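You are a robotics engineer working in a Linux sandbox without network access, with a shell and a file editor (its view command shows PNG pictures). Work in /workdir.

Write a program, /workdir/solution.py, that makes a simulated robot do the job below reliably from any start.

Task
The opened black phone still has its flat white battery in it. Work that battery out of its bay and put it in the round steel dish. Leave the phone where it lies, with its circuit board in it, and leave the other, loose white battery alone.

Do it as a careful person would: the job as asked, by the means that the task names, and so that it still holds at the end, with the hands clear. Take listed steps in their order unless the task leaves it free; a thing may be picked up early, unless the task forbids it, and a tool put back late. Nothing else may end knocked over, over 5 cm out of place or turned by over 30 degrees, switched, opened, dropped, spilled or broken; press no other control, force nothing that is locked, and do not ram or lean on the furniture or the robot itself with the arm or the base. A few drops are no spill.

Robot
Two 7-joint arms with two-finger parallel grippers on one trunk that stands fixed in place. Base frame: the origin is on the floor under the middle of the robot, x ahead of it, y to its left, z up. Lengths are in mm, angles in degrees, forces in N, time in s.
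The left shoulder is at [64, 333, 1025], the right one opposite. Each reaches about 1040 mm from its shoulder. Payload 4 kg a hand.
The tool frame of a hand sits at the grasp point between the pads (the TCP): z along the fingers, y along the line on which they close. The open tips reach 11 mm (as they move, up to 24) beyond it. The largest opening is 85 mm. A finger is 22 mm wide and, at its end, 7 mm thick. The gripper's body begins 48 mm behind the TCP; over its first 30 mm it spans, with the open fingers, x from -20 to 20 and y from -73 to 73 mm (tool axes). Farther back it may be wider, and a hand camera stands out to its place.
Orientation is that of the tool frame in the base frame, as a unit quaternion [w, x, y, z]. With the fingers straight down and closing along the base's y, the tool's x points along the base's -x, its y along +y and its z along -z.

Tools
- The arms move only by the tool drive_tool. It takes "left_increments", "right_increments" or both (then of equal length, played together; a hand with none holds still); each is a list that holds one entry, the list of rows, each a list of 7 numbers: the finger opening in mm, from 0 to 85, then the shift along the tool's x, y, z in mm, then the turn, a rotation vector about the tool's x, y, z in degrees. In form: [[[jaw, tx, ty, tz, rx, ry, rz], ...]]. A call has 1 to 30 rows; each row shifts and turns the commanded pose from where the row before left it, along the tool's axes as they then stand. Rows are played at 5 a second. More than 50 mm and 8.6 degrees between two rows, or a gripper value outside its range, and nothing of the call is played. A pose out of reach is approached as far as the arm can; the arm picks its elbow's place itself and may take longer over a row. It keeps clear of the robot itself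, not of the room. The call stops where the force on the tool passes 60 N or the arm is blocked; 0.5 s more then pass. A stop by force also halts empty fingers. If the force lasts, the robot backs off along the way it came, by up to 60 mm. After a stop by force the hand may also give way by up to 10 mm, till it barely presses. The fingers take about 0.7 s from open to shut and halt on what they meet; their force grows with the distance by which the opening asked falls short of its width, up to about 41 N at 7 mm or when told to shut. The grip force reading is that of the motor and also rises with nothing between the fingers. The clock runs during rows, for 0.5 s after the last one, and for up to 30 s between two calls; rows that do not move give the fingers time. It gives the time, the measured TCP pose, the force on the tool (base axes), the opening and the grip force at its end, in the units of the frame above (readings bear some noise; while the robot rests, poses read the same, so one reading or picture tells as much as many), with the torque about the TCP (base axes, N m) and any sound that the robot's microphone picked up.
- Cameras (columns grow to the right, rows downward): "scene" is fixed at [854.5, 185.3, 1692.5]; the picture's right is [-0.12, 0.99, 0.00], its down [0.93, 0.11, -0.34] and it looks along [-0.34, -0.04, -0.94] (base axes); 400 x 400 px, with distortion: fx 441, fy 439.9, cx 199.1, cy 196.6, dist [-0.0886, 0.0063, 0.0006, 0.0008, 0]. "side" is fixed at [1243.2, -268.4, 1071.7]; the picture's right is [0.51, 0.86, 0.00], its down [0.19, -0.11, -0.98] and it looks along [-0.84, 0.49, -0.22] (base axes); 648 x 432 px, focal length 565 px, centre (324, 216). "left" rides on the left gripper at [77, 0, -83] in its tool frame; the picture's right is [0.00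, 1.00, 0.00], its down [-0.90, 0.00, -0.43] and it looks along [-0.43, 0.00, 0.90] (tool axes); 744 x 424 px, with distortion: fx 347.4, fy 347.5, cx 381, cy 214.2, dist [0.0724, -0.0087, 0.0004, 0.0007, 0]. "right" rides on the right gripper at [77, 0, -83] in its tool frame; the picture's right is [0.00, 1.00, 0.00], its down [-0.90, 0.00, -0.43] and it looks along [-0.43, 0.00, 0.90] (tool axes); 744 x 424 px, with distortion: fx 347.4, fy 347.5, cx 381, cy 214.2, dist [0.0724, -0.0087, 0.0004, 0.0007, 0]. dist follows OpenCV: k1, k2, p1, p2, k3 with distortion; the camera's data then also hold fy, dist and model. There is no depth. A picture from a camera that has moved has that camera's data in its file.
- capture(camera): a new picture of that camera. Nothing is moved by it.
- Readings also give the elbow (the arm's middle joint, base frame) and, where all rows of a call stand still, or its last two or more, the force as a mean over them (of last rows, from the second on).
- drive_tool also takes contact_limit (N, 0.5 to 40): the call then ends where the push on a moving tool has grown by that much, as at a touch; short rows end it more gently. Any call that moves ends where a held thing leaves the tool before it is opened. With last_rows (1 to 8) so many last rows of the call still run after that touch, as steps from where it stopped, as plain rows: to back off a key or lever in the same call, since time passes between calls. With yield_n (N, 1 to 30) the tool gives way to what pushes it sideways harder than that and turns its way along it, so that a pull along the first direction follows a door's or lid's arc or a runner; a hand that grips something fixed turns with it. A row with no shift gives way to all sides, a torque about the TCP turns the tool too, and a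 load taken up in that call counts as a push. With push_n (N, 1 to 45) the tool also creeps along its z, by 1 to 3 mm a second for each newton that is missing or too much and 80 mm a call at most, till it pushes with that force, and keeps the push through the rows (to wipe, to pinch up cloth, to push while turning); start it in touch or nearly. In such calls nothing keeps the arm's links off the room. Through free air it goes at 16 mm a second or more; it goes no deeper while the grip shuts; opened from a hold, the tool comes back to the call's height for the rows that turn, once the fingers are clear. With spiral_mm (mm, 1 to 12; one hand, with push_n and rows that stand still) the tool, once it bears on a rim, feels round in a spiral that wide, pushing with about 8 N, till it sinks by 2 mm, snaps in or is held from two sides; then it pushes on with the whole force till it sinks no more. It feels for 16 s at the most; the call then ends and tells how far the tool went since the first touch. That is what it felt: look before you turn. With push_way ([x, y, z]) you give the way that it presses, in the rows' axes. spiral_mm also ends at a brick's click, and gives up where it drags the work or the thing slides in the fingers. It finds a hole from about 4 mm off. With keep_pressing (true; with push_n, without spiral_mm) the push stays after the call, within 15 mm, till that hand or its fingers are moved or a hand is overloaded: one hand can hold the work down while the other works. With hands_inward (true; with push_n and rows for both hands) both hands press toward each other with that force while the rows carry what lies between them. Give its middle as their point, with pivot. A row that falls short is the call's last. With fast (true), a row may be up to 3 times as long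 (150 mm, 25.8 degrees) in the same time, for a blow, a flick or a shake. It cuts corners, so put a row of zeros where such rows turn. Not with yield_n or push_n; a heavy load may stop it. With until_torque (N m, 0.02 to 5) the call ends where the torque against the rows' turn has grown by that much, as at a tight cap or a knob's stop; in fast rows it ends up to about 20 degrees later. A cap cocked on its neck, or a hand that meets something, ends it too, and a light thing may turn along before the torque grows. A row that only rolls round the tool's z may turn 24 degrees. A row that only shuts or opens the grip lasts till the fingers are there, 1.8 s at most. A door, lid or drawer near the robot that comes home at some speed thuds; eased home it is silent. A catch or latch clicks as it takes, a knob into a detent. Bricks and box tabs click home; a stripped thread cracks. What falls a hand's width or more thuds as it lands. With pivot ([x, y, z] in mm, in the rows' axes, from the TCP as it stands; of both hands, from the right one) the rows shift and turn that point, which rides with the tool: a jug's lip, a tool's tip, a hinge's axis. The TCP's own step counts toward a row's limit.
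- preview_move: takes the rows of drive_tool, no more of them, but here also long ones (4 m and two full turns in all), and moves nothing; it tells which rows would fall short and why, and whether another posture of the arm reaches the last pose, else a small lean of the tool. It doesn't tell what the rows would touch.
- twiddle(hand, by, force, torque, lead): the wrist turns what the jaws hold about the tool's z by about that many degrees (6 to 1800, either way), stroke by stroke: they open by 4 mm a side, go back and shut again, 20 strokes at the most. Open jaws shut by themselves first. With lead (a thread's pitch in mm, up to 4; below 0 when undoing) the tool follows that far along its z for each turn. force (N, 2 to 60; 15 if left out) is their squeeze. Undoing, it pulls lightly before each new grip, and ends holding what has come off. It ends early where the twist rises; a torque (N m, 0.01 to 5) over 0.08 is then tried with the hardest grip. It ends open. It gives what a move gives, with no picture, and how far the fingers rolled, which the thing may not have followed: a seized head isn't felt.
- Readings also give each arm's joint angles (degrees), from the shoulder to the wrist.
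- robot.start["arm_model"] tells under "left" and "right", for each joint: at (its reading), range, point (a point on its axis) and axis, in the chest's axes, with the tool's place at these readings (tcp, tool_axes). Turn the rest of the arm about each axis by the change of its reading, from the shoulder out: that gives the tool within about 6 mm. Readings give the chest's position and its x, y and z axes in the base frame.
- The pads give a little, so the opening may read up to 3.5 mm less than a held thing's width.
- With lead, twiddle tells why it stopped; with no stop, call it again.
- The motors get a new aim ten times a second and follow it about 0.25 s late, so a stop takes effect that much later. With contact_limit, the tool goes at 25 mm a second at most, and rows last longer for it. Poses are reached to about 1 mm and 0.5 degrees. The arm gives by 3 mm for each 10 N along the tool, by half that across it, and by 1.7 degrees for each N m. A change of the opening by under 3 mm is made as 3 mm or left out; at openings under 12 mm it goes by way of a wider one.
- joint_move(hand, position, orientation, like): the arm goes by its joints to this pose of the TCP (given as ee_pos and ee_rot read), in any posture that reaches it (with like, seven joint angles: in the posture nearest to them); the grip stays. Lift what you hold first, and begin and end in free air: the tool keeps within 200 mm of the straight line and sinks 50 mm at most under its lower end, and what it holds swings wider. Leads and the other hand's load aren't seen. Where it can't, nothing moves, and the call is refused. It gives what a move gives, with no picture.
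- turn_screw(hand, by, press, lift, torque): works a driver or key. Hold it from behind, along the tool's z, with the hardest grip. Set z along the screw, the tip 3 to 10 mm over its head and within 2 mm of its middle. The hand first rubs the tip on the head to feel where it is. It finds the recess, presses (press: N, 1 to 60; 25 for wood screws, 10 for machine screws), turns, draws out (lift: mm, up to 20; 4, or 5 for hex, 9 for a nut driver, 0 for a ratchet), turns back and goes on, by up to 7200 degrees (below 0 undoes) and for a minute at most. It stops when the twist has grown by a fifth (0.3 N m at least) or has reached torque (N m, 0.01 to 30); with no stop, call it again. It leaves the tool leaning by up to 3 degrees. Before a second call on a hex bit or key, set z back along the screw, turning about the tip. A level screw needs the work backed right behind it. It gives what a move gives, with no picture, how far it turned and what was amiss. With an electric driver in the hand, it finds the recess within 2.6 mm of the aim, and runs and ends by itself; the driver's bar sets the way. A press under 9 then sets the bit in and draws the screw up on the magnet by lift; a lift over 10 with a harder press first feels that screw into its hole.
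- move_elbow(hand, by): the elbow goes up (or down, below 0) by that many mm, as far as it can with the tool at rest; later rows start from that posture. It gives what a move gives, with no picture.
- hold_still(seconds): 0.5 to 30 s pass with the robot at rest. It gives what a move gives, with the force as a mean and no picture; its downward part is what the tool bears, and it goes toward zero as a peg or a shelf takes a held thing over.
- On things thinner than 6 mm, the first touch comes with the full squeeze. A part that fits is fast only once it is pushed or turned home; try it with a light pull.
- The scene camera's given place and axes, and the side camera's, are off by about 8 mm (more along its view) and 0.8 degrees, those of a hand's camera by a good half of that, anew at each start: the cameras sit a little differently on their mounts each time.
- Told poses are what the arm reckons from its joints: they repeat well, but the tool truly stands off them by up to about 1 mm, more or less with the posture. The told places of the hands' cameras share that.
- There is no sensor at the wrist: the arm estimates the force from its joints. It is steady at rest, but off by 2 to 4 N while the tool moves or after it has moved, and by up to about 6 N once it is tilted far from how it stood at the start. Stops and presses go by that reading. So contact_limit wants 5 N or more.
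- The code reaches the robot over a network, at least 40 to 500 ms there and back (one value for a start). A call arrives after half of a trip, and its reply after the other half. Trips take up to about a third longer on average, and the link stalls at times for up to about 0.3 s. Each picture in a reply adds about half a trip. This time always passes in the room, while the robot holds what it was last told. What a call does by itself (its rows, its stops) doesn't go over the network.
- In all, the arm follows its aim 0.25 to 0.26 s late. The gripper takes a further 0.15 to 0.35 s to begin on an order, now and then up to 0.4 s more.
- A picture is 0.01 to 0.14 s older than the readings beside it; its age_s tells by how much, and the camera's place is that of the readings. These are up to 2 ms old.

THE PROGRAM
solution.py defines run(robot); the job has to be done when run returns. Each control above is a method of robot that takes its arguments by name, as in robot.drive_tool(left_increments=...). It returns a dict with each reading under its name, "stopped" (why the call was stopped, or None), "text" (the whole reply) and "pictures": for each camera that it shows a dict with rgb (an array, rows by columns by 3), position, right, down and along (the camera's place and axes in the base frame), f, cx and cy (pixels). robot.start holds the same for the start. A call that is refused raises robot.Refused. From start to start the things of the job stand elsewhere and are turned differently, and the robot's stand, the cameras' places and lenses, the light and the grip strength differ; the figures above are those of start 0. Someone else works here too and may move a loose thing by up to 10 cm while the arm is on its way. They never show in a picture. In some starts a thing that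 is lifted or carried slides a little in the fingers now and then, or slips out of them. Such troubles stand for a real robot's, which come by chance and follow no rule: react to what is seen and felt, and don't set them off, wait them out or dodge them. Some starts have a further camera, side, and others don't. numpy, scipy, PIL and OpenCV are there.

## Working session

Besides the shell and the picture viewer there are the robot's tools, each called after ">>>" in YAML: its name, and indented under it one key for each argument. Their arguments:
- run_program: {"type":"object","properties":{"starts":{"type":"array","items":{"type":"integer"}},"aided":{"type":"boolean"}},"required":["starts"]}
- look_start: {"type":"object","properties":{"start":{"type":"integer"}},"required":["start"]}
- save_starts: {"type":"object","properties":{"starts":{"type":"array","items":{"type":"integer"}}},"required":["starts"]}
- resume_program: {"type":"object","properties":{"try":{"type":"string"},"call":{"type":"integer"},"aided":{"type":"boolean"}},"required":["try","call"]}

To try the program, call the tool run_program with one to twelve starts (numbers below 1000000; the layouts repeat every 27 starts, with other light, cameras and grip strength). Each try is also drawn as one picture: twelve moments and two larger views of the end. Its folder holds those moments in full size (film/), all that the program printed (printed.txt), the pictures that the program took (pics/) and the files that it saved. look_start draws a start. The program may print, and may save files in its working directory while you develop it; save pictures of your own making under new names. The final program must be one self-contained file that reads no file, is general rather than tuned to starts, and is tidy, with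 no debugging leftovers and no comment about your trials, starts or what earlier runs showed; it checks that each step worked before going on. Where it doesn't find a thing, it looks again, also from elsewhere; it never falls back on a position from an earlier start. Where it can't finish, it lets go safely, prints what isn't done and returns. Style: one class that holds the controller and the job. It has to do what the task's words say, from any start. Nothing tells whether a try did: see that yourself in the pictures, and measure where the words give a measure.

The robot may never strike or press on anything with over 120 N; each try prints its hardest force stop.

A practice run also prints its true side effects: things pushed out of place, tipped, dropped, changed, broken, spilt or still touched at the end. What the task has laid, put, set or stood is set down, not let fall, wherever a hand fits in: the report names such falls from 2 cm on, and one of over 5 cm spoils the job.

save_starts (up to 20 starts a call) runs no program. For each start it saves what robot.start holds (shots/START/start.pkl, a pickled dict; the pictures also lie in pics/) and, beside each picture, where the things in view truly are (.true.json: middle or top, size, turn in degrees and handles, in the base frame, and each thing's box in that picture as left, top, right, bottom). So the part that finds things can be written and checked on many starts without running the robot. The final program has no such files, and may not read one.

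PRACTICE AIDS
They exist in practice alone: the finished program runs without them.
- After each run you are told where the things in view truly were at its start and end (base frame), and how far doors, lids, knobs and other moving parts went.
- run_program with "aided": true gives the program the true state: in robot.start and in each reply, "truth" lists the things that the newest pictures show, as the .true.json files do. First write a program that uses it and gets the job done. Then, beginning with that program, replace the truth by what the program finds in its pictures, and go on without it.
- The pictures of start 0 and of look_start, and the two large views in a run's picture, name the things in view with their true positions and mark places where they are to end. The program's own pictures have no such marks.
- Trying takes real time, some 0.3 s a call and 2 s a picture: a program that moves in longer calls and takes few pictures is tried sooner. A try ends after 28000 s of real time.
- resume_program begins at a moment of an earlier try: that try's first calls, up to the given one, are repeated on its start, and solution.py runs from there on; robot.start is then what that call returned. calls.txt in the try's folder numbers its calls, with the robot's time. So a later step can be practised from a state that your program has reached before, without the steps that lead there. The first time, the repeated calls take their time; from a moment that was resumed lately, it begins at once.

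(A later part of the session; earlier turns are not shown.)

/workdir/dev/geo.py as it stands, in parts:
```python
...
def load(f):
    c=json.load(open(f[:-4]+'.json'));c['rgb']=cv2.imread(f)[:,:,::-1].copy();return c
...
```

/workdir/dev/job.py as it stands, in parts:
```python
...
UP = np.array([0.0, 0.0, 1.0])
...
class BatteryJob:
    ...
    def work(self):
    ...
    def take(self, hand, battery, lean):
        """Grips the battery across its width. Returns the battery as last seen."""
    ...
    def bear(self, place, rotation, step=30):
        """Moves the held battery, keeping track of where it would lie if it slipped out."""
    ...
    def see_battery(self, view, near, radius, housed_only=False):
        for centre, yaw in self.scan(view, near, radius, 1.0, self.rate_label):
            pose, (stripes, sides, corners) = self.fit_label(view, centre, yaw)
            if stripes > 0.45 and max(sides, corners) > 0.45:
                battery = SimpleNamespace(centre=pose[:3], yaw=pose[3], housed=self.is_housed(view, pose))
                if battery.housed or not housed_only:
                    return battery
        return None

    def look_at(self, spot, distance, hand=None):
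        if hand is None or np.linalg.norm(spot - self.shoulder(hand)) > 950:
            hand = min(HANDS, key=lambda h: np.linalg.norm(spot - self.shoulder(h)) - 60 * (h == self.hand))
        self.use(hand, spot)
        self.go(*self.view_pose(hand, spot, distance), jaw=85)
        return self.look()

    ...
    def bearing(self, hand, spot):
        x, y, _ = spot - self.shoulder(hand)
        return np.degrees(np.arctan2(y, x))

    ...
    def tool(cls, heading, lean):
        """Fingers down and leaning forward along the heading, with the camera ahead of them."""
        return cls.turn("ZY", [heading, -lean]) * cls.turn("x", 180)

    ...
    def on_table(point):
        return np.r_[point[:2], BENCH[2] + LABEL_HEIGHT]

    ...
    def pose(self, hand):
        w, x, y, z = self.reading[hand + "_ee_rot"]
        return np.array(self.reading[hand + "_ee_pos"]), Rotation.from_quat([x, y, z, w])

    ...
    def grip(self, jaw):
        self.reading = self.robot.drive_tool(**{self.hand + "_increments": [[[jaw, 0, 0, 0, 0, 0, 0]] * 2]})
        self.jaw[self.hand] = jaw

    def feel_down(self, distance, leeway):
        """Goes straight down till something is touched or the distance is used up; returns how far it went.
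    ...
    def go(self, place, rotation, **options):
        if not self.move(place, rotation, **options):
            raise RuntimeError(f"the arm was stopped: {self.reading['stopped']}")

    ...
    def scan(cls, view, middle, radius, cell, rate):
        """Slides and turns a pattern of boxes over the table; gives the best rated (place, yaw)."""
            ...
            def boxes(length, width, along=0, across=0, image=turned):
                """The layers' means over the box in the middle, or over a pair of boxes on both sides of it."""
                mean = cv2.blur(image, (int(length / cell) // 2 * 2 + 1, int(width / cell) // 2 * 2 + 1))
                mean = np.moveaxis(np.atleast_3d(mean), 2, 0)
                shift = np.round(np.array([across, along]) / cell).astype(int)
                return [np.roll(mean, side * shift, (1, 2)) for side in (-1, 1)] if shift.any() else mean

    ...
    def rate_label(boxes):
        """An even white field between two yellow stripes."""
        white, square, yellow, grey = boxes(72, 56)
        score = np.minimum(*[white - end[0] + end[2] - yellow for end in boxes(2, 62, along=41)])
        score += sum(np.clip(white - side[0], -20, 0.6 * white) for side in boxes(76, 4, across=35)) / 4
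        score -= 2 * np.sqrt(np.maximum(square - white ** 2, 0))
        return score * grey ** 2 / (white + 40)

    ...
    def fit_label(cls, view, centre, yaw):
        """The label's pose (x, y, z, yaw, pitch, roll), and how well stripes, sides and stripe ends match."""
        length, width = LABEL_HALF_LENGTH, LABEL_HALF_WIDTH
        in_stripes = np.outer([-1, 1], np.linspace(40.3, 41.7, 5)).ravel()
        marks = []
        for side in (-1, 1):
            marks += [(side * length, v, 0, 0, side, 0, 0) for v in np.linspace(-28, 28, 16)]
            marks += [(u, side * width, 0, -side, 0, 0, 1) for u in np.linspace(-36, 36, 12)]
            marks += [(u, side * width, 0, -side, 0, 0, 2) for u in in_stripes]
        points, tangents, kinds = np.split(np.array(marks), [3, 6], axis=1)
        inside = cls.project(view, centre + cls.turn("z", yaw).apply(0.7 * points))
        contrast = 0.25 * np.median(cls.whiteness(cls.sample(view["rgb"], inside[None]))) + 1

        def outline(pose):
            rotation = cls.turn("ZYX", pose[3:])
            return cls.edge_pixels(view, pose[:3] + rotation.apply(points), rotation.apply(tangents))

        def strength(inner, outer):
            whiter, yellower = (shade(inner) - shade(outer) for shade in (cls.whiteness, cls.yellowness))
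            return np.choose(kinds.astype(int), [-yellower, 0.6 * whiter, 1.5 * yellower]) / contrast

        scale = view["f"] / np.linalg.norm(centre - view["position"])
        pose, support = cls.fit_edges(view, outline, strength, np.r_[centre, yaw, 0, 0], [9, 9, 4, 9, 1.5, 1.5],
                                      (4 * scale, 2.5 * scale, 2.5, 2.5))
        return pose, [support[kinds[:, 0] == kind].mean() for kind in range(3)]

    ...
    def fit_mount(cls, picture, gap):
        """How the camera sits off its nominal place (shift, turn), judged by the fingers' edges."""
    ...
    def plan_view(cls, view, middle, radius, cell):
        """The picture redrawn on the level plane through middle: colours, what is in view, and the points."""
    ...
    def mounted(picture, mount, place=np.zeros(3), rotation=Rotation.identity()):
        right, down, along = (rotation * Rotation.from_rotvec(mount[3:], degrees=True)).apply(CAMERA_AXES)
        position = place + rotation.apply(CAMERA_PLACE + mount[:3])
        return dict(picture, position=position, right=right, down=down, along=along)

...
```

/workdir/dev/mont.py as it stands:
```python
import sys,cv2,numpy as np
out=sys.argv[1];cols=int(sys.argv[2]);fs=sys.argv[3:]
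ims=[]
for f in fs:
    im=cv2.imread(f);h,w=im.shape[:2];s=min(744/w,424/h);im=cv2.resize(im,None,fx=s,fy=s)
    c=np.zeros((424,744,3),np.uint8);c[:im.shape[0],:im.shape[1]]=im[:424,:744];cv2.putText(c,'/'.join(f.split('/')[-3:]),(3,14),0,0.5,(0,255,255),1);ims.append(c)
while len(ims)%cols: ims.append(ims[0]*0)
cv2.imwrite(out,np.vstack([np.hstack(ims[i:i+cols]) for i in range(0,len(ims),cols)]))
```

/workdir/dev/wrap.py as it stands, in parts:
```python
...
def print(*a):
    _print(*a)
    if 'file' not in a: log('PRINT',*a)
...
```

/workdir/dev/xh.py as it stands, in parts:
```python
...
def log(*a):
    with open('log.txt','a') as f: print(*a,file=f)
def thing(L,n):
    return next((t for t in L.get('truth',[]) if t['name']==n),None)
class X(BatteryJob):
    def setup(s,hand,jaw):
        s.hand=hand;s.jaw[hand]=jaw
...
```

```bash
cd /workdir; cat > dev/e3.py <<'EOF'
import os
class Y(X):
    def deliver(s,battery):
        k=int(os.getcwd().split('start')[-1].split('/')[0]) if 'start' in os.getcwd() else None
        log(os.getcwd())
        r=RS[hash(tuple(np.round(s.robot.start['pictures']['scene']['position'],1)))%len(RS)]
        hand='left';lean=20
        battery=s.take(hand,battery,lean)
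        p,R=s.taken_from
        ih=R.inv().apply(battery.centre-p)
        s.bear(p+(814-battery.centre[2])*UP,R,step=15)
        d=(battery.centre-s.dish)*[1,1,0];d/=np.linalg.norm(d)
        R=s.tool(s.bearing(hand,s.dish),lean)
        s.bear(np.r_[(s.dish+r*d)[:2],814]-R.apply(ih),R)
        s.grip(85);s.taken_from=None
        s.go(s.aim[hand][0]+[0,0,60],R)
        s.look_at(s.on_table(s.dish+r*d),220,hand)
        t=thing(s.cap,'phone battery');log('r',r,t,thing(s.cap,'steel parts dish'))
        raise KeyboardInterrupt
RS=[68,80,88,96,104,50]
def run(robot):
    try: Y(robot).work()
    except KeyboardInterrupt: pass
EOF
cat dev/job.py dev/xh.py dev/e3.py > solution.py; grep -n "bear" runs/021_start0/log.txt | cut -c1-100; cat > dev/e4.py <<'EOF'
def run(robot):
    robot.start['arm_model']=pickle.load(open('/workdir/shots/0/start.pkl','rb'))['arm_model']
    s=X(robot);s.setup('left',55.);hand='left';s.dish=np.array([697.,360,802]);s.taken_from=s.pose(hand)
    p,R=s.pose(hand);ih=np.array([-6.5,0,12.6]);c=p+R.apply(ih)
    d=(c-s.dish)*[1,1,0];d/=np.linalg.norm(d)
    R=s.tool(HEAD,20)
    s.bear(np.r_[(s.dish+RAD*d)[:2],811.5]-R.apply(ih),R)
    s.grip(85);s.taken_from=None
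    s.go(s.aim[hand][0]+[0,0,60],R)
    s.look_at(s.on_table(s.dish+RAD*d),220,hand)
    log('r',RAD,thing(s.cap,'phone battery'),thing(s.cap,'steel parts dish'))
EOF
(cat dev/job.py dev/xh.py dev/e4.py; echo "RAD,HEAD=82,3") > solution.py
```

```text
21:16 unseat>turn_in_place>bear l t 29.3 [754.4, 30.7, 796.0] F [-0.2, -0.1, -1.7] gap 62.8 1.8 q [1
22:17 unseat>turn_in_place>bear l t 32.0 [755.2, 31.0, 796.2] F [-0.3, 0.1, -1.7] gap 62.8 1.5 q [22
23:18 unseat>turn_in_place>bear l t 33.1 [755.5, 31.4, 790.7] F [0.3, 0.2, -0.8] gap 62.8 1.3 q [22,
39:30 _run_code>deliver>bear l t 48.6 [755.3, 31.3, 828.8] F [0.8, -0.2, -1.1] gap 62.8 39.7 q [22, 
40:31 _run_code>deliver>bear l t 51.8 [698.1, 360.4, 829.0] F [1.1, 0.0, -1.4] gap 62.8 40.3 q [-3, 
43:33 _run_code>deliver>bear l t 52.9 [698.2, 359.8, 828.4] F [0.8, -0.6, -1.4] gap 62.8 39.5 q [-3,
```

```bash
cd /workdir; cat > dev/e4.py <<'EOF'
def run(robot):
    robot.start['arm_model']=pickle.load(open('/workdir/shots/0/start.pkl','rb'))['arm_model']
    s=X(robot);s.setup('left',55.);hand='left';s.dish=np.array([697.,360,802]);s.taken_from=s.pose(hand)
    ih=np.array([-6.5,0,12.6]);d=np.array([0.17,-0.985,0])
    def see(tag,spot):
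        s.go(s.aim[hand][0]+[0,0,50],s.aim[hand][1])
        v=s.look_at(s.on_table(spot),220,hand)
        t=thing(s.cap,'phone battery');D=thing(s.cap,'steel parts dish')
        s.dish[:2]=D['centre'][:2];c=np.array(t['centre'],float)
        b=s.see_battery(v,c+[0,0,2.5],60)
        log(tag,'->',t['centre'],t['yaw'],t['tilt'],'r %.0f'%np.linalg.norm((c-s.dish)[:2]),D['centre'],'seen',b and (b.centre,round(b.yaw)))
        return SimpleNamespace(centre=c+[0,0,2.5],yaw=t['yaw'],housed=False,tilt=t['tilt'])
    for RAD,HEAD in LIST:
        R=s.tool(HEAD,20)
        s.bear(np.r_[(s.dish+RAD*d)[:2],811.5]-R.apply(ih),R)
        s.grip(85);s.taken_from=None
        b=see('drop %d %d'%(RAD,HEAD),s.dish+RAD*d)
        for k in range(3):
            out=(b.centre-s.dish)*[1,1,0];r=np.linalg.norm(out);out/=r
            if r<76 or r>140: break
            R=s.tool(s.bearing(hand,b.centre),5)
            pt=b.centre+out*18*np.cos(np.radians(b.tilt))-UP*18*np.sin(np.radians(b.tilt))
            p=pt-R.apply([0,0,24.])
            s.go(p+40*UP,R,jaw=0);s.go(p+12*UP,R)
            low=s.feel_down(25,leeway=20)
            sh=R.inv().apply(out*10)
            s.reading=robot.drive_tool(left_increments=[[[0,*sh.tolist(),0,0,0]]*6],push_n=8,push_way=R.inv().apply(-UP).tolist())
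            s.aim[hand]=s.pose(hand);log('  low',low,s.reading['left_ee_pos'],s.reading['left_contact_force'],s.reading['stopped'],s.reading['text'][-200:].split('\n')[-1])
            b=see('  drag',b.centre+out*40)
        try: s.take(hand,b,20)
        except RuntimeError as e: log('take',e);return
        p,R=s.taken_from;s.bear(np.r_[p[:2],829],R,step=15)
EOF
(cat dev/job.py dev/xh.py dev/e4.py; echo "LIST=[(112,3),(100,3),(90,3),(80,3),(70,3),(55,3),(110,90),(95,90),(80,90),(65,90)]") > solution.py
```

```text
(no output)
```

>>> resume_program:
  try: "021_start0"
  call: 30
  aided: true

```text
start 0: the program ran to its end; ended at 180 s after 101 calls; force stops 0; side effects: none; picture: runs/023_start0/film.png
truly, at the start (base frame, mm): phone battery middle [755.0, 34.0, 767.0], turned -92.0 degrees; steel parts dish middle [697.0, 360.0, 781.0], turned -168.0 degrees; sprung arm of the tweezers middle [738.0, -97.0, 767.0], turned to 4.2 degrees (shut 4.0, open 0.0); steel tweezers middle [740.0, -95.0, 763.0], turned 52.0 degrees
truly, at the end (base frame, mm): phone battery middle [698.0, 353.0, 776.0], turned 14.0 degrees; steel parts dish middle [697.0, 360.0, 781.0], turned -168.0 degrees; camera gasket middle [769.0, 160.0, 763.0], turned -56.0 degrees; speaker cover middle [841.0, 119.0, 763.0], turned -102.0 degrees; main board middle [765.0, 70.0, 766.0], turned -90.0 degrees; sim tray middle [901.0, 120.0, 765.0], turned -83.0 degrees; fingerprint sensor middle [878.0, 90.0, 763.0], turned -92.0 degrees; volume key middle [925.0, 129.0, 763.0], turned -112.0 degrees; sim card middle [909.0, 97.0, 762.0], turned 5.0 degrees; opened phone middle [764.0, 15.0, 765.0], turned -90.0 degrees; sim card middle [909.0, 76.0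, 762.0], turned -86.0 degrees; repair mat middle [817.0, -7.0, 762.0], turned -88.0 degrees; picture frame middle [1097.0, 376.0, 818.0], turned -90.0 degrees; swollen battery middle [675.0, -599.0, 764.0], turned -82.0 degrees; cleaning brush middle [880.0, -62.0, 772.0], turned -116.0 degrees
truly, parts that move: sprung arm of the tweezers turns from 4 (shut) to 0 (open) degrees: 4.2 at the start, 4.2 to 4.2 on the way, 4.2 at the end
```

```bash
cd /workdir; cat runs/023_start0/log.txt | cut -c1-200; ls runs/023_start0/pics | grep png | tr '\n' ' '
```

```text
drop 112 3 -> [714.0, 249.0, 762.0] 3.0 0 r 112 [697.0, 360.0, 781.0] seen (array([716.1, 249.5, 766. ]), 3)
  low 11.008672754201939 [726.0, 174.8, 789.3] [0.6, 3.2, 7.2] None chest axes: [[1.0, 0.0, 0.0002], [0.0, 1.0, 0.0], [-0.0002, 0.0, 1.0]]
  drag -> [724.0, 203.0, 762.0] 2.0 0 r 159 [697.0, 360.0, 781.0] seen (array([726.5, 203.5, 765.6]), 2)
drop 100 3 -> [710.0, 255.0, 762.0] 4.0 0 r 106 [697.0, 360.0, 781.0] seen (array([712.7, 255.2, 765.4]), 4)
  low 11.008672754201939 [719.6, 181.7, 789.3] [-0.6, 5.6, 7.6] None chest axes: [[1.0, 0.0, 0.0002], [0.0, 1.0, 0.0], [-0.0002, 0.0, 1.0]]
  drag -> [721.0, 201.0, 762.0] 2.0 0 r 161 [697.0, 360.0, 781.0] seen (array([723.4, 201.8, 765.2]), 2)
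drop 90 3 -> [700.0, 260.0, 762.0] 5.0 0 r 100 [697.0, 360.0, 781.0] seen (array([702.2, 260.5, 765.3]), 5)
  low 11.108672754201962 [702.2, 182.0, 789.3] [0.2, 2.0, 9.1] None chest axes: [[1.0, 0.0, 0.0002], [0.0, 1.0, 0.0], [-0.0002, 0.0, 1.0]]
  drag -> [704.0, 203.0, 762.0] 5.0 0 r 157 [697.0, 360.0, 781.0] seen (array([706.2, 203.4, 765.7]), 4)
drop 80 3 -> [707.0, 258.0, 762.0] -2.0 0 r 102 [697.0, 360.0, 781.0] seen (array([709.6, 257.7, 764.7]), -1)
  low 11.008672754201939 [714.1, 183.3, 789.4] [-0.7, 3.6, 9.3] None chest axes: [[1.0, 0.0, 0.0003], [0.0, 1.0, 0.0], [-0.0003, 0.0, 1.0]]
  drag -> [714.0, 201.0, 762.0] 0.0 0 r 160 [697.0, 360.0, 781.0] seen (array([717.1, 201.6, 765.6]), 0)
drop 70 3 -> [707.0, 290.0, 804.0] 5.0 0 r 71 [697.0, 360.0, 781.0] seen (array([709.5, 289.7, 806.9]), 5)
drop 55 3 -> [698.0, 353.0, 776.0] 14.0 0 r 7 [697.0, 360.0, 781.0] seen (array([700.4, 354.2, 778.5]), 14)
take the battery is no longer where it was
044_left.png 053_left.png 056_left.png 068_left.png 077_left.png 081_left.png 093_left.png 102_left.png 105_left.png 117_left.png 125_left.png 129_left.png 140_left.png 144_left.png 155_left.png 158_left.png 
```

View /workdir/runs/022_start47/film.png

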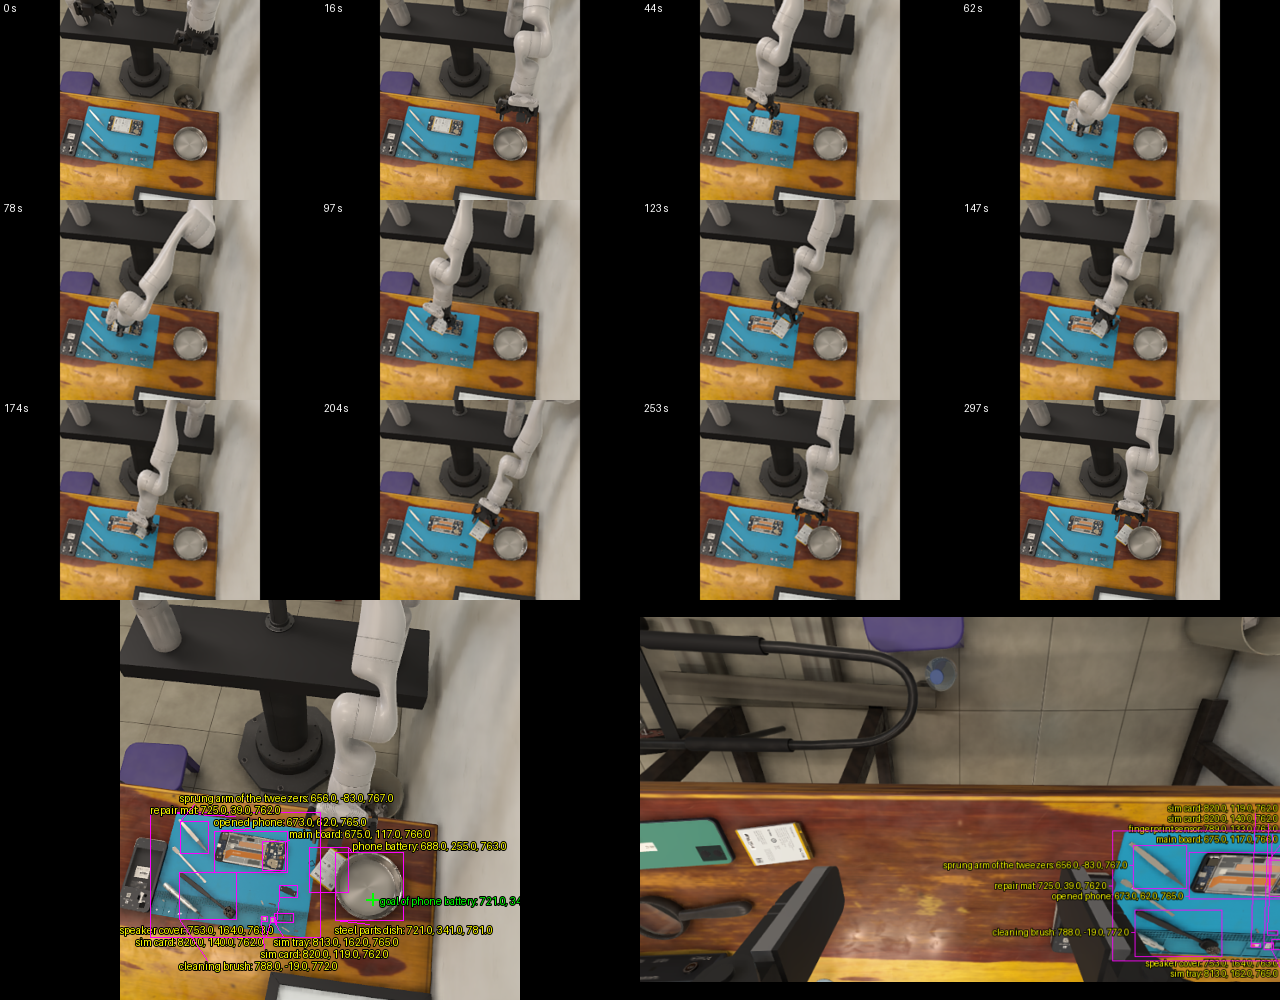

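```bash
cd /workdir; python - <<'EOF'
import json,glob,pickle,numpy as np
for s in range(27):
    T={}
    for f in glob.glob(f'shots/{s}/**/*.true.json',recursive=True):
        d=json.load(open(f)); d=d if isinstance(d,list) else d.get('things',d)
        for t in d: T[t['name']]=t
    g=lambda n:[int(x) for x in T[n]['centre'][:2]] if n in T else None
    b,d=g('phone battery'),g('steel parts dish')
    print(s,b,d,'rel',None if not(b and d) else (d[0]-b[0],d[1]-b[1]))
print(T.get('repair mat'),T.get('steel parts dish'))
EOF
```

```text
0 [755, 34] [697, 360] rel (-58, 326)
1 [723, 59] [710, 423] rel (-13, 364)
2 [673, 146] [749, 417] rel (76, 271)
3 [673, -47] [777, 224] rel (104, 271)
4 [723, -154] [776, 115] rel (53, 269)
5 [673, -110] [642, 233] rel (-31, 343)
6 [654, -16] [827, 264] rel (173, 280)
7 [723, 19] [766, 362] rel (43, 343)
8 [723, -167] [737, 144] rel (14, 311)
9 [723, -132] [646, 257] rel (-77, 389)
10 [673, 102] [687, 401] rel (14, 299)
11 [773, -123] [801, 221] rel (28, 344)
12 [688, -16] [706, 305] rel (18, 321)
13 [773, -166] [890, 294] rel (117, 460)
14 [773, -183] [748, 130] rel (-25, 313)
15 [723, -141] [761, 204] rel (38, 345)
16 [723, -184] [742, 242] rel (19, 426)
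17 [723, -198] [757, 141] rel (34, 339)
18 [673, -139] [704, 350] rel (31, 489)
19 [673, -110] [724, 139] rel (51, 249)
20 [673, 48] [721, 367] rel (48, 319)
21 [723, -86] [872, 205] rel (149, 291)
22 [652, -16] [667, 258] rel (15, 274)
23 [638, -16] [749, 381] rel (111, 397)
24 [723, 32] [755, 391] rel (32, 359)
25 [673, -183] [941, 60] rel (268, 243)
26 [723, 71] [748, 427] rel (25, 356)
{'name': 'repair mat', 'centre': [775.0, 62.0, 762.0], 'size': [355.0, 248.0, 4.0], 'yaw': -90.0, 'tilt': 0, 'foot_top_z': [760.0, 764.0], 'box': [-18, 251, 287, 401]} {'name': 'steel parts dish', 'centre': [748.0, 427.0, 781.0], 'size': [150.0, 146.0, 42.0], 'yaw': -83.0, 'tilt': 0, 'foot_top_z': [760.0, 802.0], 'box': [353, 278, 471, 376]}
```

```bash
cd /workdir; python dev/mont.py view/a.png 2 runs/023_start0/pics/093_left.png runs/023_start0/pics/140_left.png runs/023_start0/pics/155_left.png runs/023_start0/pics/158_left.png; python - <<'EOF'
import json,glob
for s in range(27):
    T={}
    for f in glob.glob(f'shots/{s}/**/*.true.json',recursive=True):
        d=json.load(open(f)); d=d if isinstance(d,list) else d.get('things',d)
        for t in d: T[t['name']]=t
    print(s,[int(x) for x in T['swollen battery']['centre'][:2]] if 'swollen battery' in T else None,end='; ')
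EOF
```

```text
0 None; 1 [675, -649]; 2 None; 3 None; 4 None; 5 None; 6 None; 7 None; 8 None; 9 None; 10 [625, -649]; 11 None; 12 [725, -649]; 13 None; 14 None; 15 None; 16 None; 17 None; 18 None; 19 None; 20 None; 21 None; 22 None; 23 None; 24 None; 25 None; 26 None; 
```

View /workdir/view/a.png

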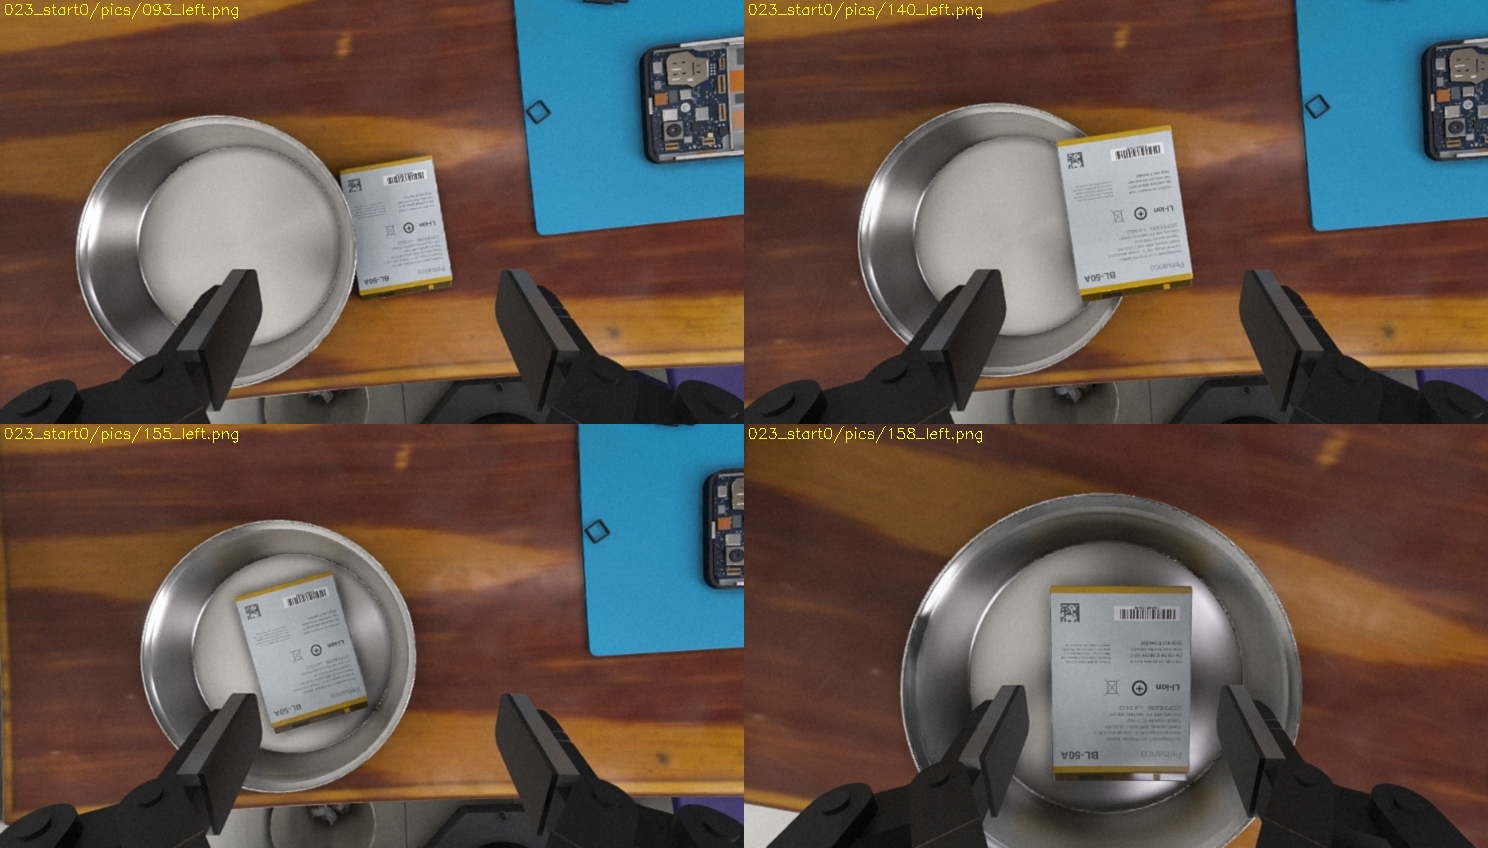

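```bash
cd /workdir; cat > dev/off.py <<'EOF'
import sys,json,glob,importlib.util,numpy as np,cv2
from PIL import Image
from scipy.spatial.transform import Rotation
np.set_printoptions(suppress=True,precision=2,linewidth=200)
sp=importlib.util.spec_from_file_location('job','/workdir/dev/job.py');J=importlib.util.module_from_spec(sp);sp.loader.exec_module(J)
B=J.BatteryJob
def pic(f):
    d=json.load(open(f[:-4]+'.json'));d={k:(np.array(v) if isinstance(v,list) else v) for k,v in d.items()}
    d['rgb']=np.array(Image.open(f).convert('RGB'));return d
def view(f,gap=85):
    p=pic(f);M=np.array([p['right'],p['down'],p['along']])
    R=Rotation.from_matrix(M.T@J.CAMERA_AXES);place=p['position']-R.apply(J.CAMERA_PLACE)
    m,s=B.fit_mount(p,gap) if gap else (np.zeros(6),0)
    return B.mounted(p,m,place,R)
EOF
python - <<'EOF'
import sys;sys.path.insert(0,'/workdir/dev')
from off import *
for f,g,near in [('runs/023_start0/pics/158_left.png',71,[700,354,778.5]),('runs/023_start0/pics/155_left.png',85,[700,354,769.]),('runs/023_start0/pics/155_left.png',85,[700,354,781.])]:
    v=view(f,g)
    for c,y in B.scan(v,np.array(near),40,1.0,B.rate_label):
        print(c,y,B.fit_label(v,c,y))
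    print('direct',B.fit_label(v,np.array([700,354,778.]),14))
EOF
```

```text
[700.  354.  778.5] 15.0 (array([700.05, 353.11, 778.23,  13.85,  -0.46,   0.02]), [np.float64(0.7849157284467648), np.float64(0.3181441368783059), np.float64(0.7972045814597999)])
direct (array([700.03, 353.09, 778.26,  13.84,  -0.55,   0.06]), [np.float64(0.7839418954222742), np.float64(0.3157833088053404), np.float64(0.7942266478155651)])
[699. 360. 769.] 9.0 (array([700.24, 353.32, 778.63,  13.67,  -0.52,   0.19]), [np.float64(0.8190664435877945), np.float64(0.43147461053096886), np.float64(0.8203705643162582)])
direct (array([700.2 , 353.38, 778.6 ,  13.68,  -0.39,   0.07]), [np.float64(0.8083554879942938), np.float64(0.42480644017309693), np.float64(0.8055223083496094)])
[700. 354. 781.] 12.0 (array([700.25, 353.39, 778.66,  13.71,  -0.38,  -0.01]), [np.float64(0.8492197855886621), np.float64(0.4462074740179654), np.float64(0.8464843032502081)])
direct (array([700.2 , 353.38, 778.6 ,  13.68,  -0.39,   0.07]), [np.float64(0.8083554879942938), np.float64(0.42480644017309693), np.float64(0.8055223083496094)])
```

```bash
cd /workdir; python - <<'EOF'
import sys;sys.path.insert(0,'/workdir/dev')
from off import *
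op=B.peaks
def pk(score,count,sp):
    r=list(op(score,count,sp));print('   max %.2f'%score.max(),[round(float(score[p]),2) for p in r]);return r
B.peaks=staticmethod(pk)
for f,g,near in [('runs/023_start0/pics/158_left.png',71,[698,353,778.5]),('runs/023_start0/pics/158_left.png',71,[700,354,778.5]),('runs/023_start0/pics/155_left.png',85,[700,354,769.]),('runs/023_start0/pics/155_left.png',85,[700,354,781.]),('runs/023_start0/pics/093_left.png',85,[700,260,769.]),('runs/023_start0/pics/140_left.png',85,[707,290,769.]),('runs/023_start0/pics/140_left.png',85,[707,290,807.])]:
    v=view(f,g)
    for c,y in B.scan(v,np.array(near,float),60,1.0,B.rate_label):
        p,s=B.fit_label(v,c,y);print(c,y,p,np.array(s))
EOF
```

```text
   max 0.51 [0.51]
[700.  353.  778.5] 15.0 [700.03 353.12 778.2   13.84  -0.47   0.03] [0.78 0.32 0.79]
   max 0.52 [0.52]
[700.  354.  778.5] 15.0 [700.05 353.11 778.23  13.85  -0.46   0.02] [0.78 0.32 0.8 ]
   max 0.33 [0.33]
[699. 360. 769.] 9.0 [700.24 353.32 778.63  13.67  -0.52   0.19] [0.82 0.43 0.82]
   max 0.65 [0.65]
[700. 354. 781.] 12.0 [700.25 353.39 778.66  13.71  -0.38  -0.01] [0.85 0.45 0.85]
   max 0.88 [0.88]
[703. 260. 769.] 6.0 [702.31 260.19 765.36   4.66   0.16  -0.19] [0.97 0.67 0.78]
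   max 0.31 [0.31]
[694. 288. 769.] 93.0 [693.03 288.65 765.32  94.85  -0.07  -0.03] [0.08 0.53 0.  ]
   max 1.05 [1.05]
[710. 289. 807.] 6.0 [709.39 289.54 807.15   4.95  -0.47   0.39] [0.99 0.75 0.89]
```

```bash
cd /workdir; python - <<'EOF'
import sys;sys.path.insert(0,'/workdir/dev')
from off import *
f='runs/023_start0/pics/158_left.png'
for g in (70.8,71.2):
    print(B.fit_mount(pic(f),g))
    v=view(f,g)
    for r in (40,60):
        print(B.see_battery(B,v,np.array([698,353,778.5]),r))
print(B.fit_mount(pic('runs/023_start0/pics/155_left.png'),85.2))
EOF
tail -5 runs/023_start0/calls.txt; cat runs/023_start0/pics/158_left.json | head -c 600
```

```text
(array([ 0.73,  0.47, -7.28, -0.15,  0.16, -0.15]), np.float32(0.95315784))
None
None
(array([ 1.23,  0.4 , -7.83, -0.15,  0.08, -0.2 ]), np.float32(0.95342743))
namespace(centre=array([700.05, 353.13, 778.53]), yaw=np.float64(13.872920334145256), housed=True)
namespace(centre=array([700.05, 353.13, 778.53]), yaw=np.float64(13.872920334145256), housed=True)
(array([ 1.26,  0.63, -7.9 , -0.12,  0.04, -0.09]), np.float32(0.96632004))
127 176.5 s drive_tool
128 176.6 s capture
129 178.6 s drive_tool
130 179.7 s drive_tool
131 179.8 s capture
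{"position": [734.0, 360.6, 924.7], "right": [0.2398, -0.9708, 0.0001], "down": [-0.9667, -0.2388, 0.0918], "along": [-0.0892, -0.0221, -0.9958], "f": 347.4, "cx": 381.0, "cy": 214.2, "fy": 347.5, "dist": [0.0724, -0.0087, 0.0004, 0.0007, 0], "model": "radial", "age_s": 0.039}
```

```bash
cd /workdir; python - <<'EOF'
import sys;sys.path.insert(0,'/workdir/dev')
from off import *
f='runs/023_start0/pics/158_left.png'
v=view(f,70.8)
for c,y in B.scan(v,np.array([698,353,778.5]),40,1.0,B.rate_label):
    p,s=B.fit_label(v,c,y);print(c,y,p,np.array(s))
# score by yaw at the true place
rgb,seen,pts=B.plan_view(v,np.array([700,353,778.5]),70,1.0)
cv2.imwrite('view/a.png',cv2.resize(rgb[...,::-1],None,fx=4,fy=4))
EOF
```

```text
[697.  365.  778.5] 15.0 [697.47 363.59 777.61  13.65  -0.02   0.08] [0.71 0.11 0.01][ WARN:0@1.042] global loadsave.cpp:1063 imwrite_ Unsupported depth image for selected encoder is fallbacked to CV_8U.
```

```bash
cd /workdir; cat > dev/reg.py <<'EOF'
import sys,re,pickle,os;sys.path.insert(0,'/workdir/dev')
from off import *
from multiprocessing import Pool
cv2.setNumThreads(1)
def cases(pat):
    out=[]
    for d in sorted(glob.glob(pat)):
        if not os.path.exists(d+'/log.txt'): continue
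        pics=[f for f in sorted(glob.glob(d+'/pics/*.png')) if not os.path.basename(f).startswith('000')]
        gap={'l':85,'r':85};k=0;seen={}
        for l in open(d+'/log.txt'):
            m=re.match(r'\d+ \S+ ([lr]) t .* gap ([\d.]+)',l)
            if m: gap[m[1]]=float(m[2])
            m=re.match(r'\d+ (\S+) cap (\w+)',l)
            if m:
                f=pics[k];k+=1
                t=re.search(r"\('battery', \[([^]]*)\], ([-\d.]+), (\d+)",l)
                if m[2] in('left','right') and t and gap[m[2][0]]>65 and 'find_dish' not in m[1]:
                    key=(m[1],t[1],m[2]);seen[key]=seen.get(key,0)+1
                    if seen[key]<2: out.append((f,gap[m[2][0]],np.array(eval(t[1]))+[0,0,2.5],float(t[2]),m[1]))
    return out
def one(c):
    f,g,p,y,who=c;v=view(f,g);rs=np.random.RandomState(1)
    calls=[0];of=B.fit_label
    res=[]
    for dz in(0,6,-6):
        cand=B.scan(v,p+[5,-5,dz],40 if 'take' in who else 140,1.0,B.rate_label)
        rank=next((i for i,(q,_) in enumerate(cand) if np.linalg.norm((q-p)[:2])<7),-1)
        b=B.see_battery(B,v,p+[5,-5,dz],40 if 'take' in who else 140)
        res.append((rank,None if b is None else round(float(np.linalg.norm(b.centre-p)),1)))
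    return f,who[-25:],p,res
if __name__=='__main__':
    C=sum([cases(a) for a in sys.argv[1:]],[])
    with Pool(2) as P: R=P.map(one,C)
    bad=[r for r in R if any(k!=0 or e is None or e>6 for k,e in r[3])]
    print(len(R),'cases',len(bad),'odd')
    for r in bad: print(*r)
EOF
time python dev/reg.py 'runs/018*' 'runs/021*'
```

```text
83 cases 8 odd
runs/018_start0/pics/013_left.png turn_in_place>take>look [755.   34.  769.5] [(0, 2.3), (0, 2.3), (-1, None)]
runs/018_start20/pics/013_left.png turn_in_place>take>look [673.   48.  769.5] [(0, 3.3), (0, 6.3), (0, 3.3)]
runs/021_start25/pics/016_right.png turn_in_place>take>look [ 673.  -183.   769.5] [(0, 2.7), (0, 6.9), (0, 2.7)]
runs/021_start25/pics/070_left.png un_code>lies_in_dish>look [945.   59.  778.5] [(0, 2.1), (0, 2.1), (-1, None)]
runs/021_start52/pics/016_right.png turn_in_place>take>look [ 673.  -183.   769.5] [(0, 2.6), (0, None), (0, 2.7)]
runs/021_start52/pics/036_left.png deliver>take>look [ 675.  -185.   771.5] [(0, None), (0, None), (0, None)]
runs/021_start79/pics/016_right.png turn_in_place>take>look [ 673.  -183.   769.5] [(0, 2.6), (0, 5.3), (0, None)]
runs/021_start79/pics/036_left.png deliver>take>look [ 675.  -185.   771.5] [(0, None), (0, None), (0, None)]
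real	2m22.669s
user	4m21.423s
sys	0m5.901s
```

```bash
cd /workdir; python - <<'EOF'
s=open('dev/job.py').read()
s=s.replace("score = np.minimum(*[white - end[0] + end[2] - yellow for end in boxes(2, 62, along=41)])",
 "score = np.minimum(*[(white - end[0]) / 2 + 2 * (end[2] - yellow) for end in boxes(2, 62, along=41)])")
s=s.replace("(4 * scale, 2.5 * scale, 2.5, 2.5))","(6 * scale, 4 * scale, 2.5 * scale, 2.5, 2.5))")
open('dev/job.py','w').write(s)
s=open('dev/reg.py').read()
s=s.replace("""        b=B.see_battery(B,v,p+[5,-5,dz],40 if 'take' in who else 140)
""","""        class Q(B): scan=staticmethod(lambda *a:cand)
        b=B.see_battery(Q,v,p+[5,-5,dz],0)
""").replace("e>6","e>4.5")
open('dev/reg.py','w').write(s)
EOF
time python dev/reg.py 'runs/018*' 'runs/021*'; python - <<'EOF'
import sys;sys.path.insert(0,'/workdir/dev')
from off import *
print(B.see_battery(B,view('/workdir/runs/023_start0/pics/158_left.png',70.8),np.array([698,353,778.5]),40))
EOF
```

```text
83 cases 10 odd
runs/018_start20/pics/013_left.png turn_in_place>take>look [673.   48.  769.5] [(0, 3.3), (0, None), (0, 3.3)]
runs/018_start25/pics/016_right.png turn_in_place>take>look [ 673.  -183.   769.5] [(0, 2.7), (0, 6.9), (0, 2.7)]
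runs/021_start0/pics/013_left.png turn_in_place>take>look [755.   34.  769.5] [(0, 2.3), (0, 5.5), (0, 2.3)]
runs/021_start20/pics/013_left.png turn_in_place>take>look [673.   48.  769.5] [(0, 3.3), (0, 6.1), (0, 3.3)]
runs/021_start25/pics/016_right.png turn_in_place>take>look [ 673.  -183.   769.5] [(0, 2.7), (0, 7.0), (0, 2.7)]
runs/021_start25/pics/070_left.png un_code>lies_in_dish>look [945.   59.  778.5] [(0, 2.1), (0, 2.1), (-1, 2.1)]
runs/021_start47/pics/013_left.png turn_in_place>take>look [673.   48.  769.5] [(0, 2.4), (0, None), (0, 2.4)]
runs/021_start52/pics/036_left.png deliver>take>look [ 675.  -185.   771.5] [(-1, None), (-1, None), (0, None)]
runs/021_start79/pics/016_right.png turn_in_place>take>look [ 673.  -183.   769.5] [(0, 2.6), (0, 5.3), (0, 5.3)]
runs/021_start79/pics/036_left.png deliver>take>look [ 675.  -185.   771.5] [(0, None), (-1, None), (0, None)]
namespace(centre=array([700.01, 353.08, 777.9 ]), yaw=np.float64(13.835772877942707), housed=True)
real	1m27.257s
user	2m41.594s
sys	0m6.370s
```

```bash
cd /workdir; python - <<'EOF'
s=open('dev/job.py').read()
s=s.replace("(6 * scale, 4 * scale, 2.5 * scale, 2.5, 2.5))","(4 * scale, 2.5 * scale, 2.5, 2.5))")
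s=s.replace("""            pose, (stripes, sides, corners) = self.fit_label(view, centre, yaw)
""","""            sight = (view["position"] - centre) / (view["position"] - centre)[2]
            fits = [self.fit_label(view, centre + rise * sight, yaw) for rise in (0, -6, 6)]
            pose, (stripes, sides, corners) = max(fits, key=lambda fit: sum(fit[1]))
""")
open('dev/job.py','w').write(s)
EOF
time python dev/reg.py 'runs/018*' 'runs/021*'
```

```text
83 cases 5 odd
runs/018_start20/pics/013_left.png turn_in_place>take>look [673.   48.  769.5] [(0, 3.3), (0, 6.5), (0, 3.3)]
runs/021_start25/pics/070_left.png un_code>lies_in_dish>look [945.   59.  778.5] [(0, 2.1), (0, 2.1), (-1, None)]
runs/021_start52/pics/036_left.png deliver>take>look [ 675.  -185.   771.5] [(-1, None), (-1, None), (0, None)]
runs/021_start79/pics/016_right.png turn_in_place>take>look [ 673.  -183.   769.5] [(0, 2.6), (0, 5.3), (0, 5.3)]
runs/021_start79/pics/036_left.png deliver>take>look [ 675.  -185.   771.5] [(0, None), (-1, None), (0, None)]
real	1m33.997s
user	2m48.981s
sys	0m5.711s
```

```bash
cd /workdir; python - <<'EOF'
import sys;sys.path.insert(0,'/workdir/dev')
from off import *
for f,p in [('runs/021_start79/pics/016_right.png',[673,-183,769.5]),('runs/018_start20/pics/013_left.png',[673,48,769.5])]:
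    v=view(f,68.4)
    for dz in(0,6,-6):
        c,y=B.scan(v,np.array(p)+[5,-5,dz],40,1.0,B.rate_label)[0]
        sight=(v['position']-c)/(v['position']-c)[2]
        for r in(0,-6,6):
            q,s=B.fit_label(v,c+r*sight,y);print(dz,r,c,q,np.array(s))
EOF
python dev/mont.py view/a.png 2 runs/021_start79/pics/016_right.png runs/021_start25/pics/070_left.png
```

```text
0 0 [ 676.  -185.   769.5] [ 674.37 -185.1   768.83   88.37   -0.7     0.27] [0.87 0.66 0.96]
0 -6 [ 676.  -185.   769.5] [ 674.37 -185.11  768.83   88.39   -0.65    0.3 ] [0.84 0.64 0.94]
0 6 [ 676.  -185.   769.5] [ 675.41 -184.43  774.07   87.28   -6.24    1.92] [0.87 0.41 0.8 ]
6 0 [ 677.  -183.   775.5] [ 675.42 -184.42  774.03   87.26   -6.19    1.9 ] [0.87 0.38 0.8 ]
6 -6 [ 677.  -183.   775.5] [ 675.4  -184.44  773.92   87.28   -6.11    1.88] [0.83 0.35 0.78]
6 6 [ 677.  -183.   775.5] [ 675.93 -173.88  782.4    85.99    6.13    5.15] [0.54 0.65 0.26]
-6 0 [ 678.  -187.   763.5] [ 678.07 -185.02  770.38   88.28   -2.45    0.49] [0.8  0.45 0.17]
-6 -6 [ 678.  -187.   763.5] [ 678.08 -185.03  770.33   88.26   -2.41    0.46] [0.82 0.46 0.17]
-6 6 [ 678.  -187.   763.5] [ 675.41 -184.41  774.06   87.29   -6.2     1.88] [0.84 0.33 0.78]
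0 0 [674.   44.  769.5] [672.77  44.7  769.21  88.57   0.65  -0.09] [0.89 0.67 0.93]
0 -6 [674.   44.  769.5] [672.76  44.7  769.17  88.58   0.62  -0.14] [0.9  0.67 0.93]
0 6 [674.   44.  769.5] [674.12  43.79 773.92  89.94   5.41   1.73] [0.88 0.44 0.69]
6 0 [675.   42.  775.5] [674.15  43.73 774.09  89.98   5.51   1.85] [0.84 0.47 0.69]
6 -6 [675.   42.  775.5] [674.19  43.71 774.17  89.94   5.56   1.87] [0.87 0.47 0.68]
6 6 [675.   42.  775.5] [673.81  38.05 781.96  86.96   4.56  -2.04] [0.43 0.7  0.2 ]
-6 0 [672.   47.  763.5] [672.75  44.7  769.2   88.56   0.66  -0.2 ] [0.89 0.66 0.93]
-6 -6 [672.   47.  763.5] [672.76  44.7  769.19  88.57   0.61  -0.15] [0.87 0.63 0.92]
-6 6 [672.   47.  763.5] [672.77  44.7  769.2   88.57   0.66  -0.13] [0.9  0.67 0.94]
```

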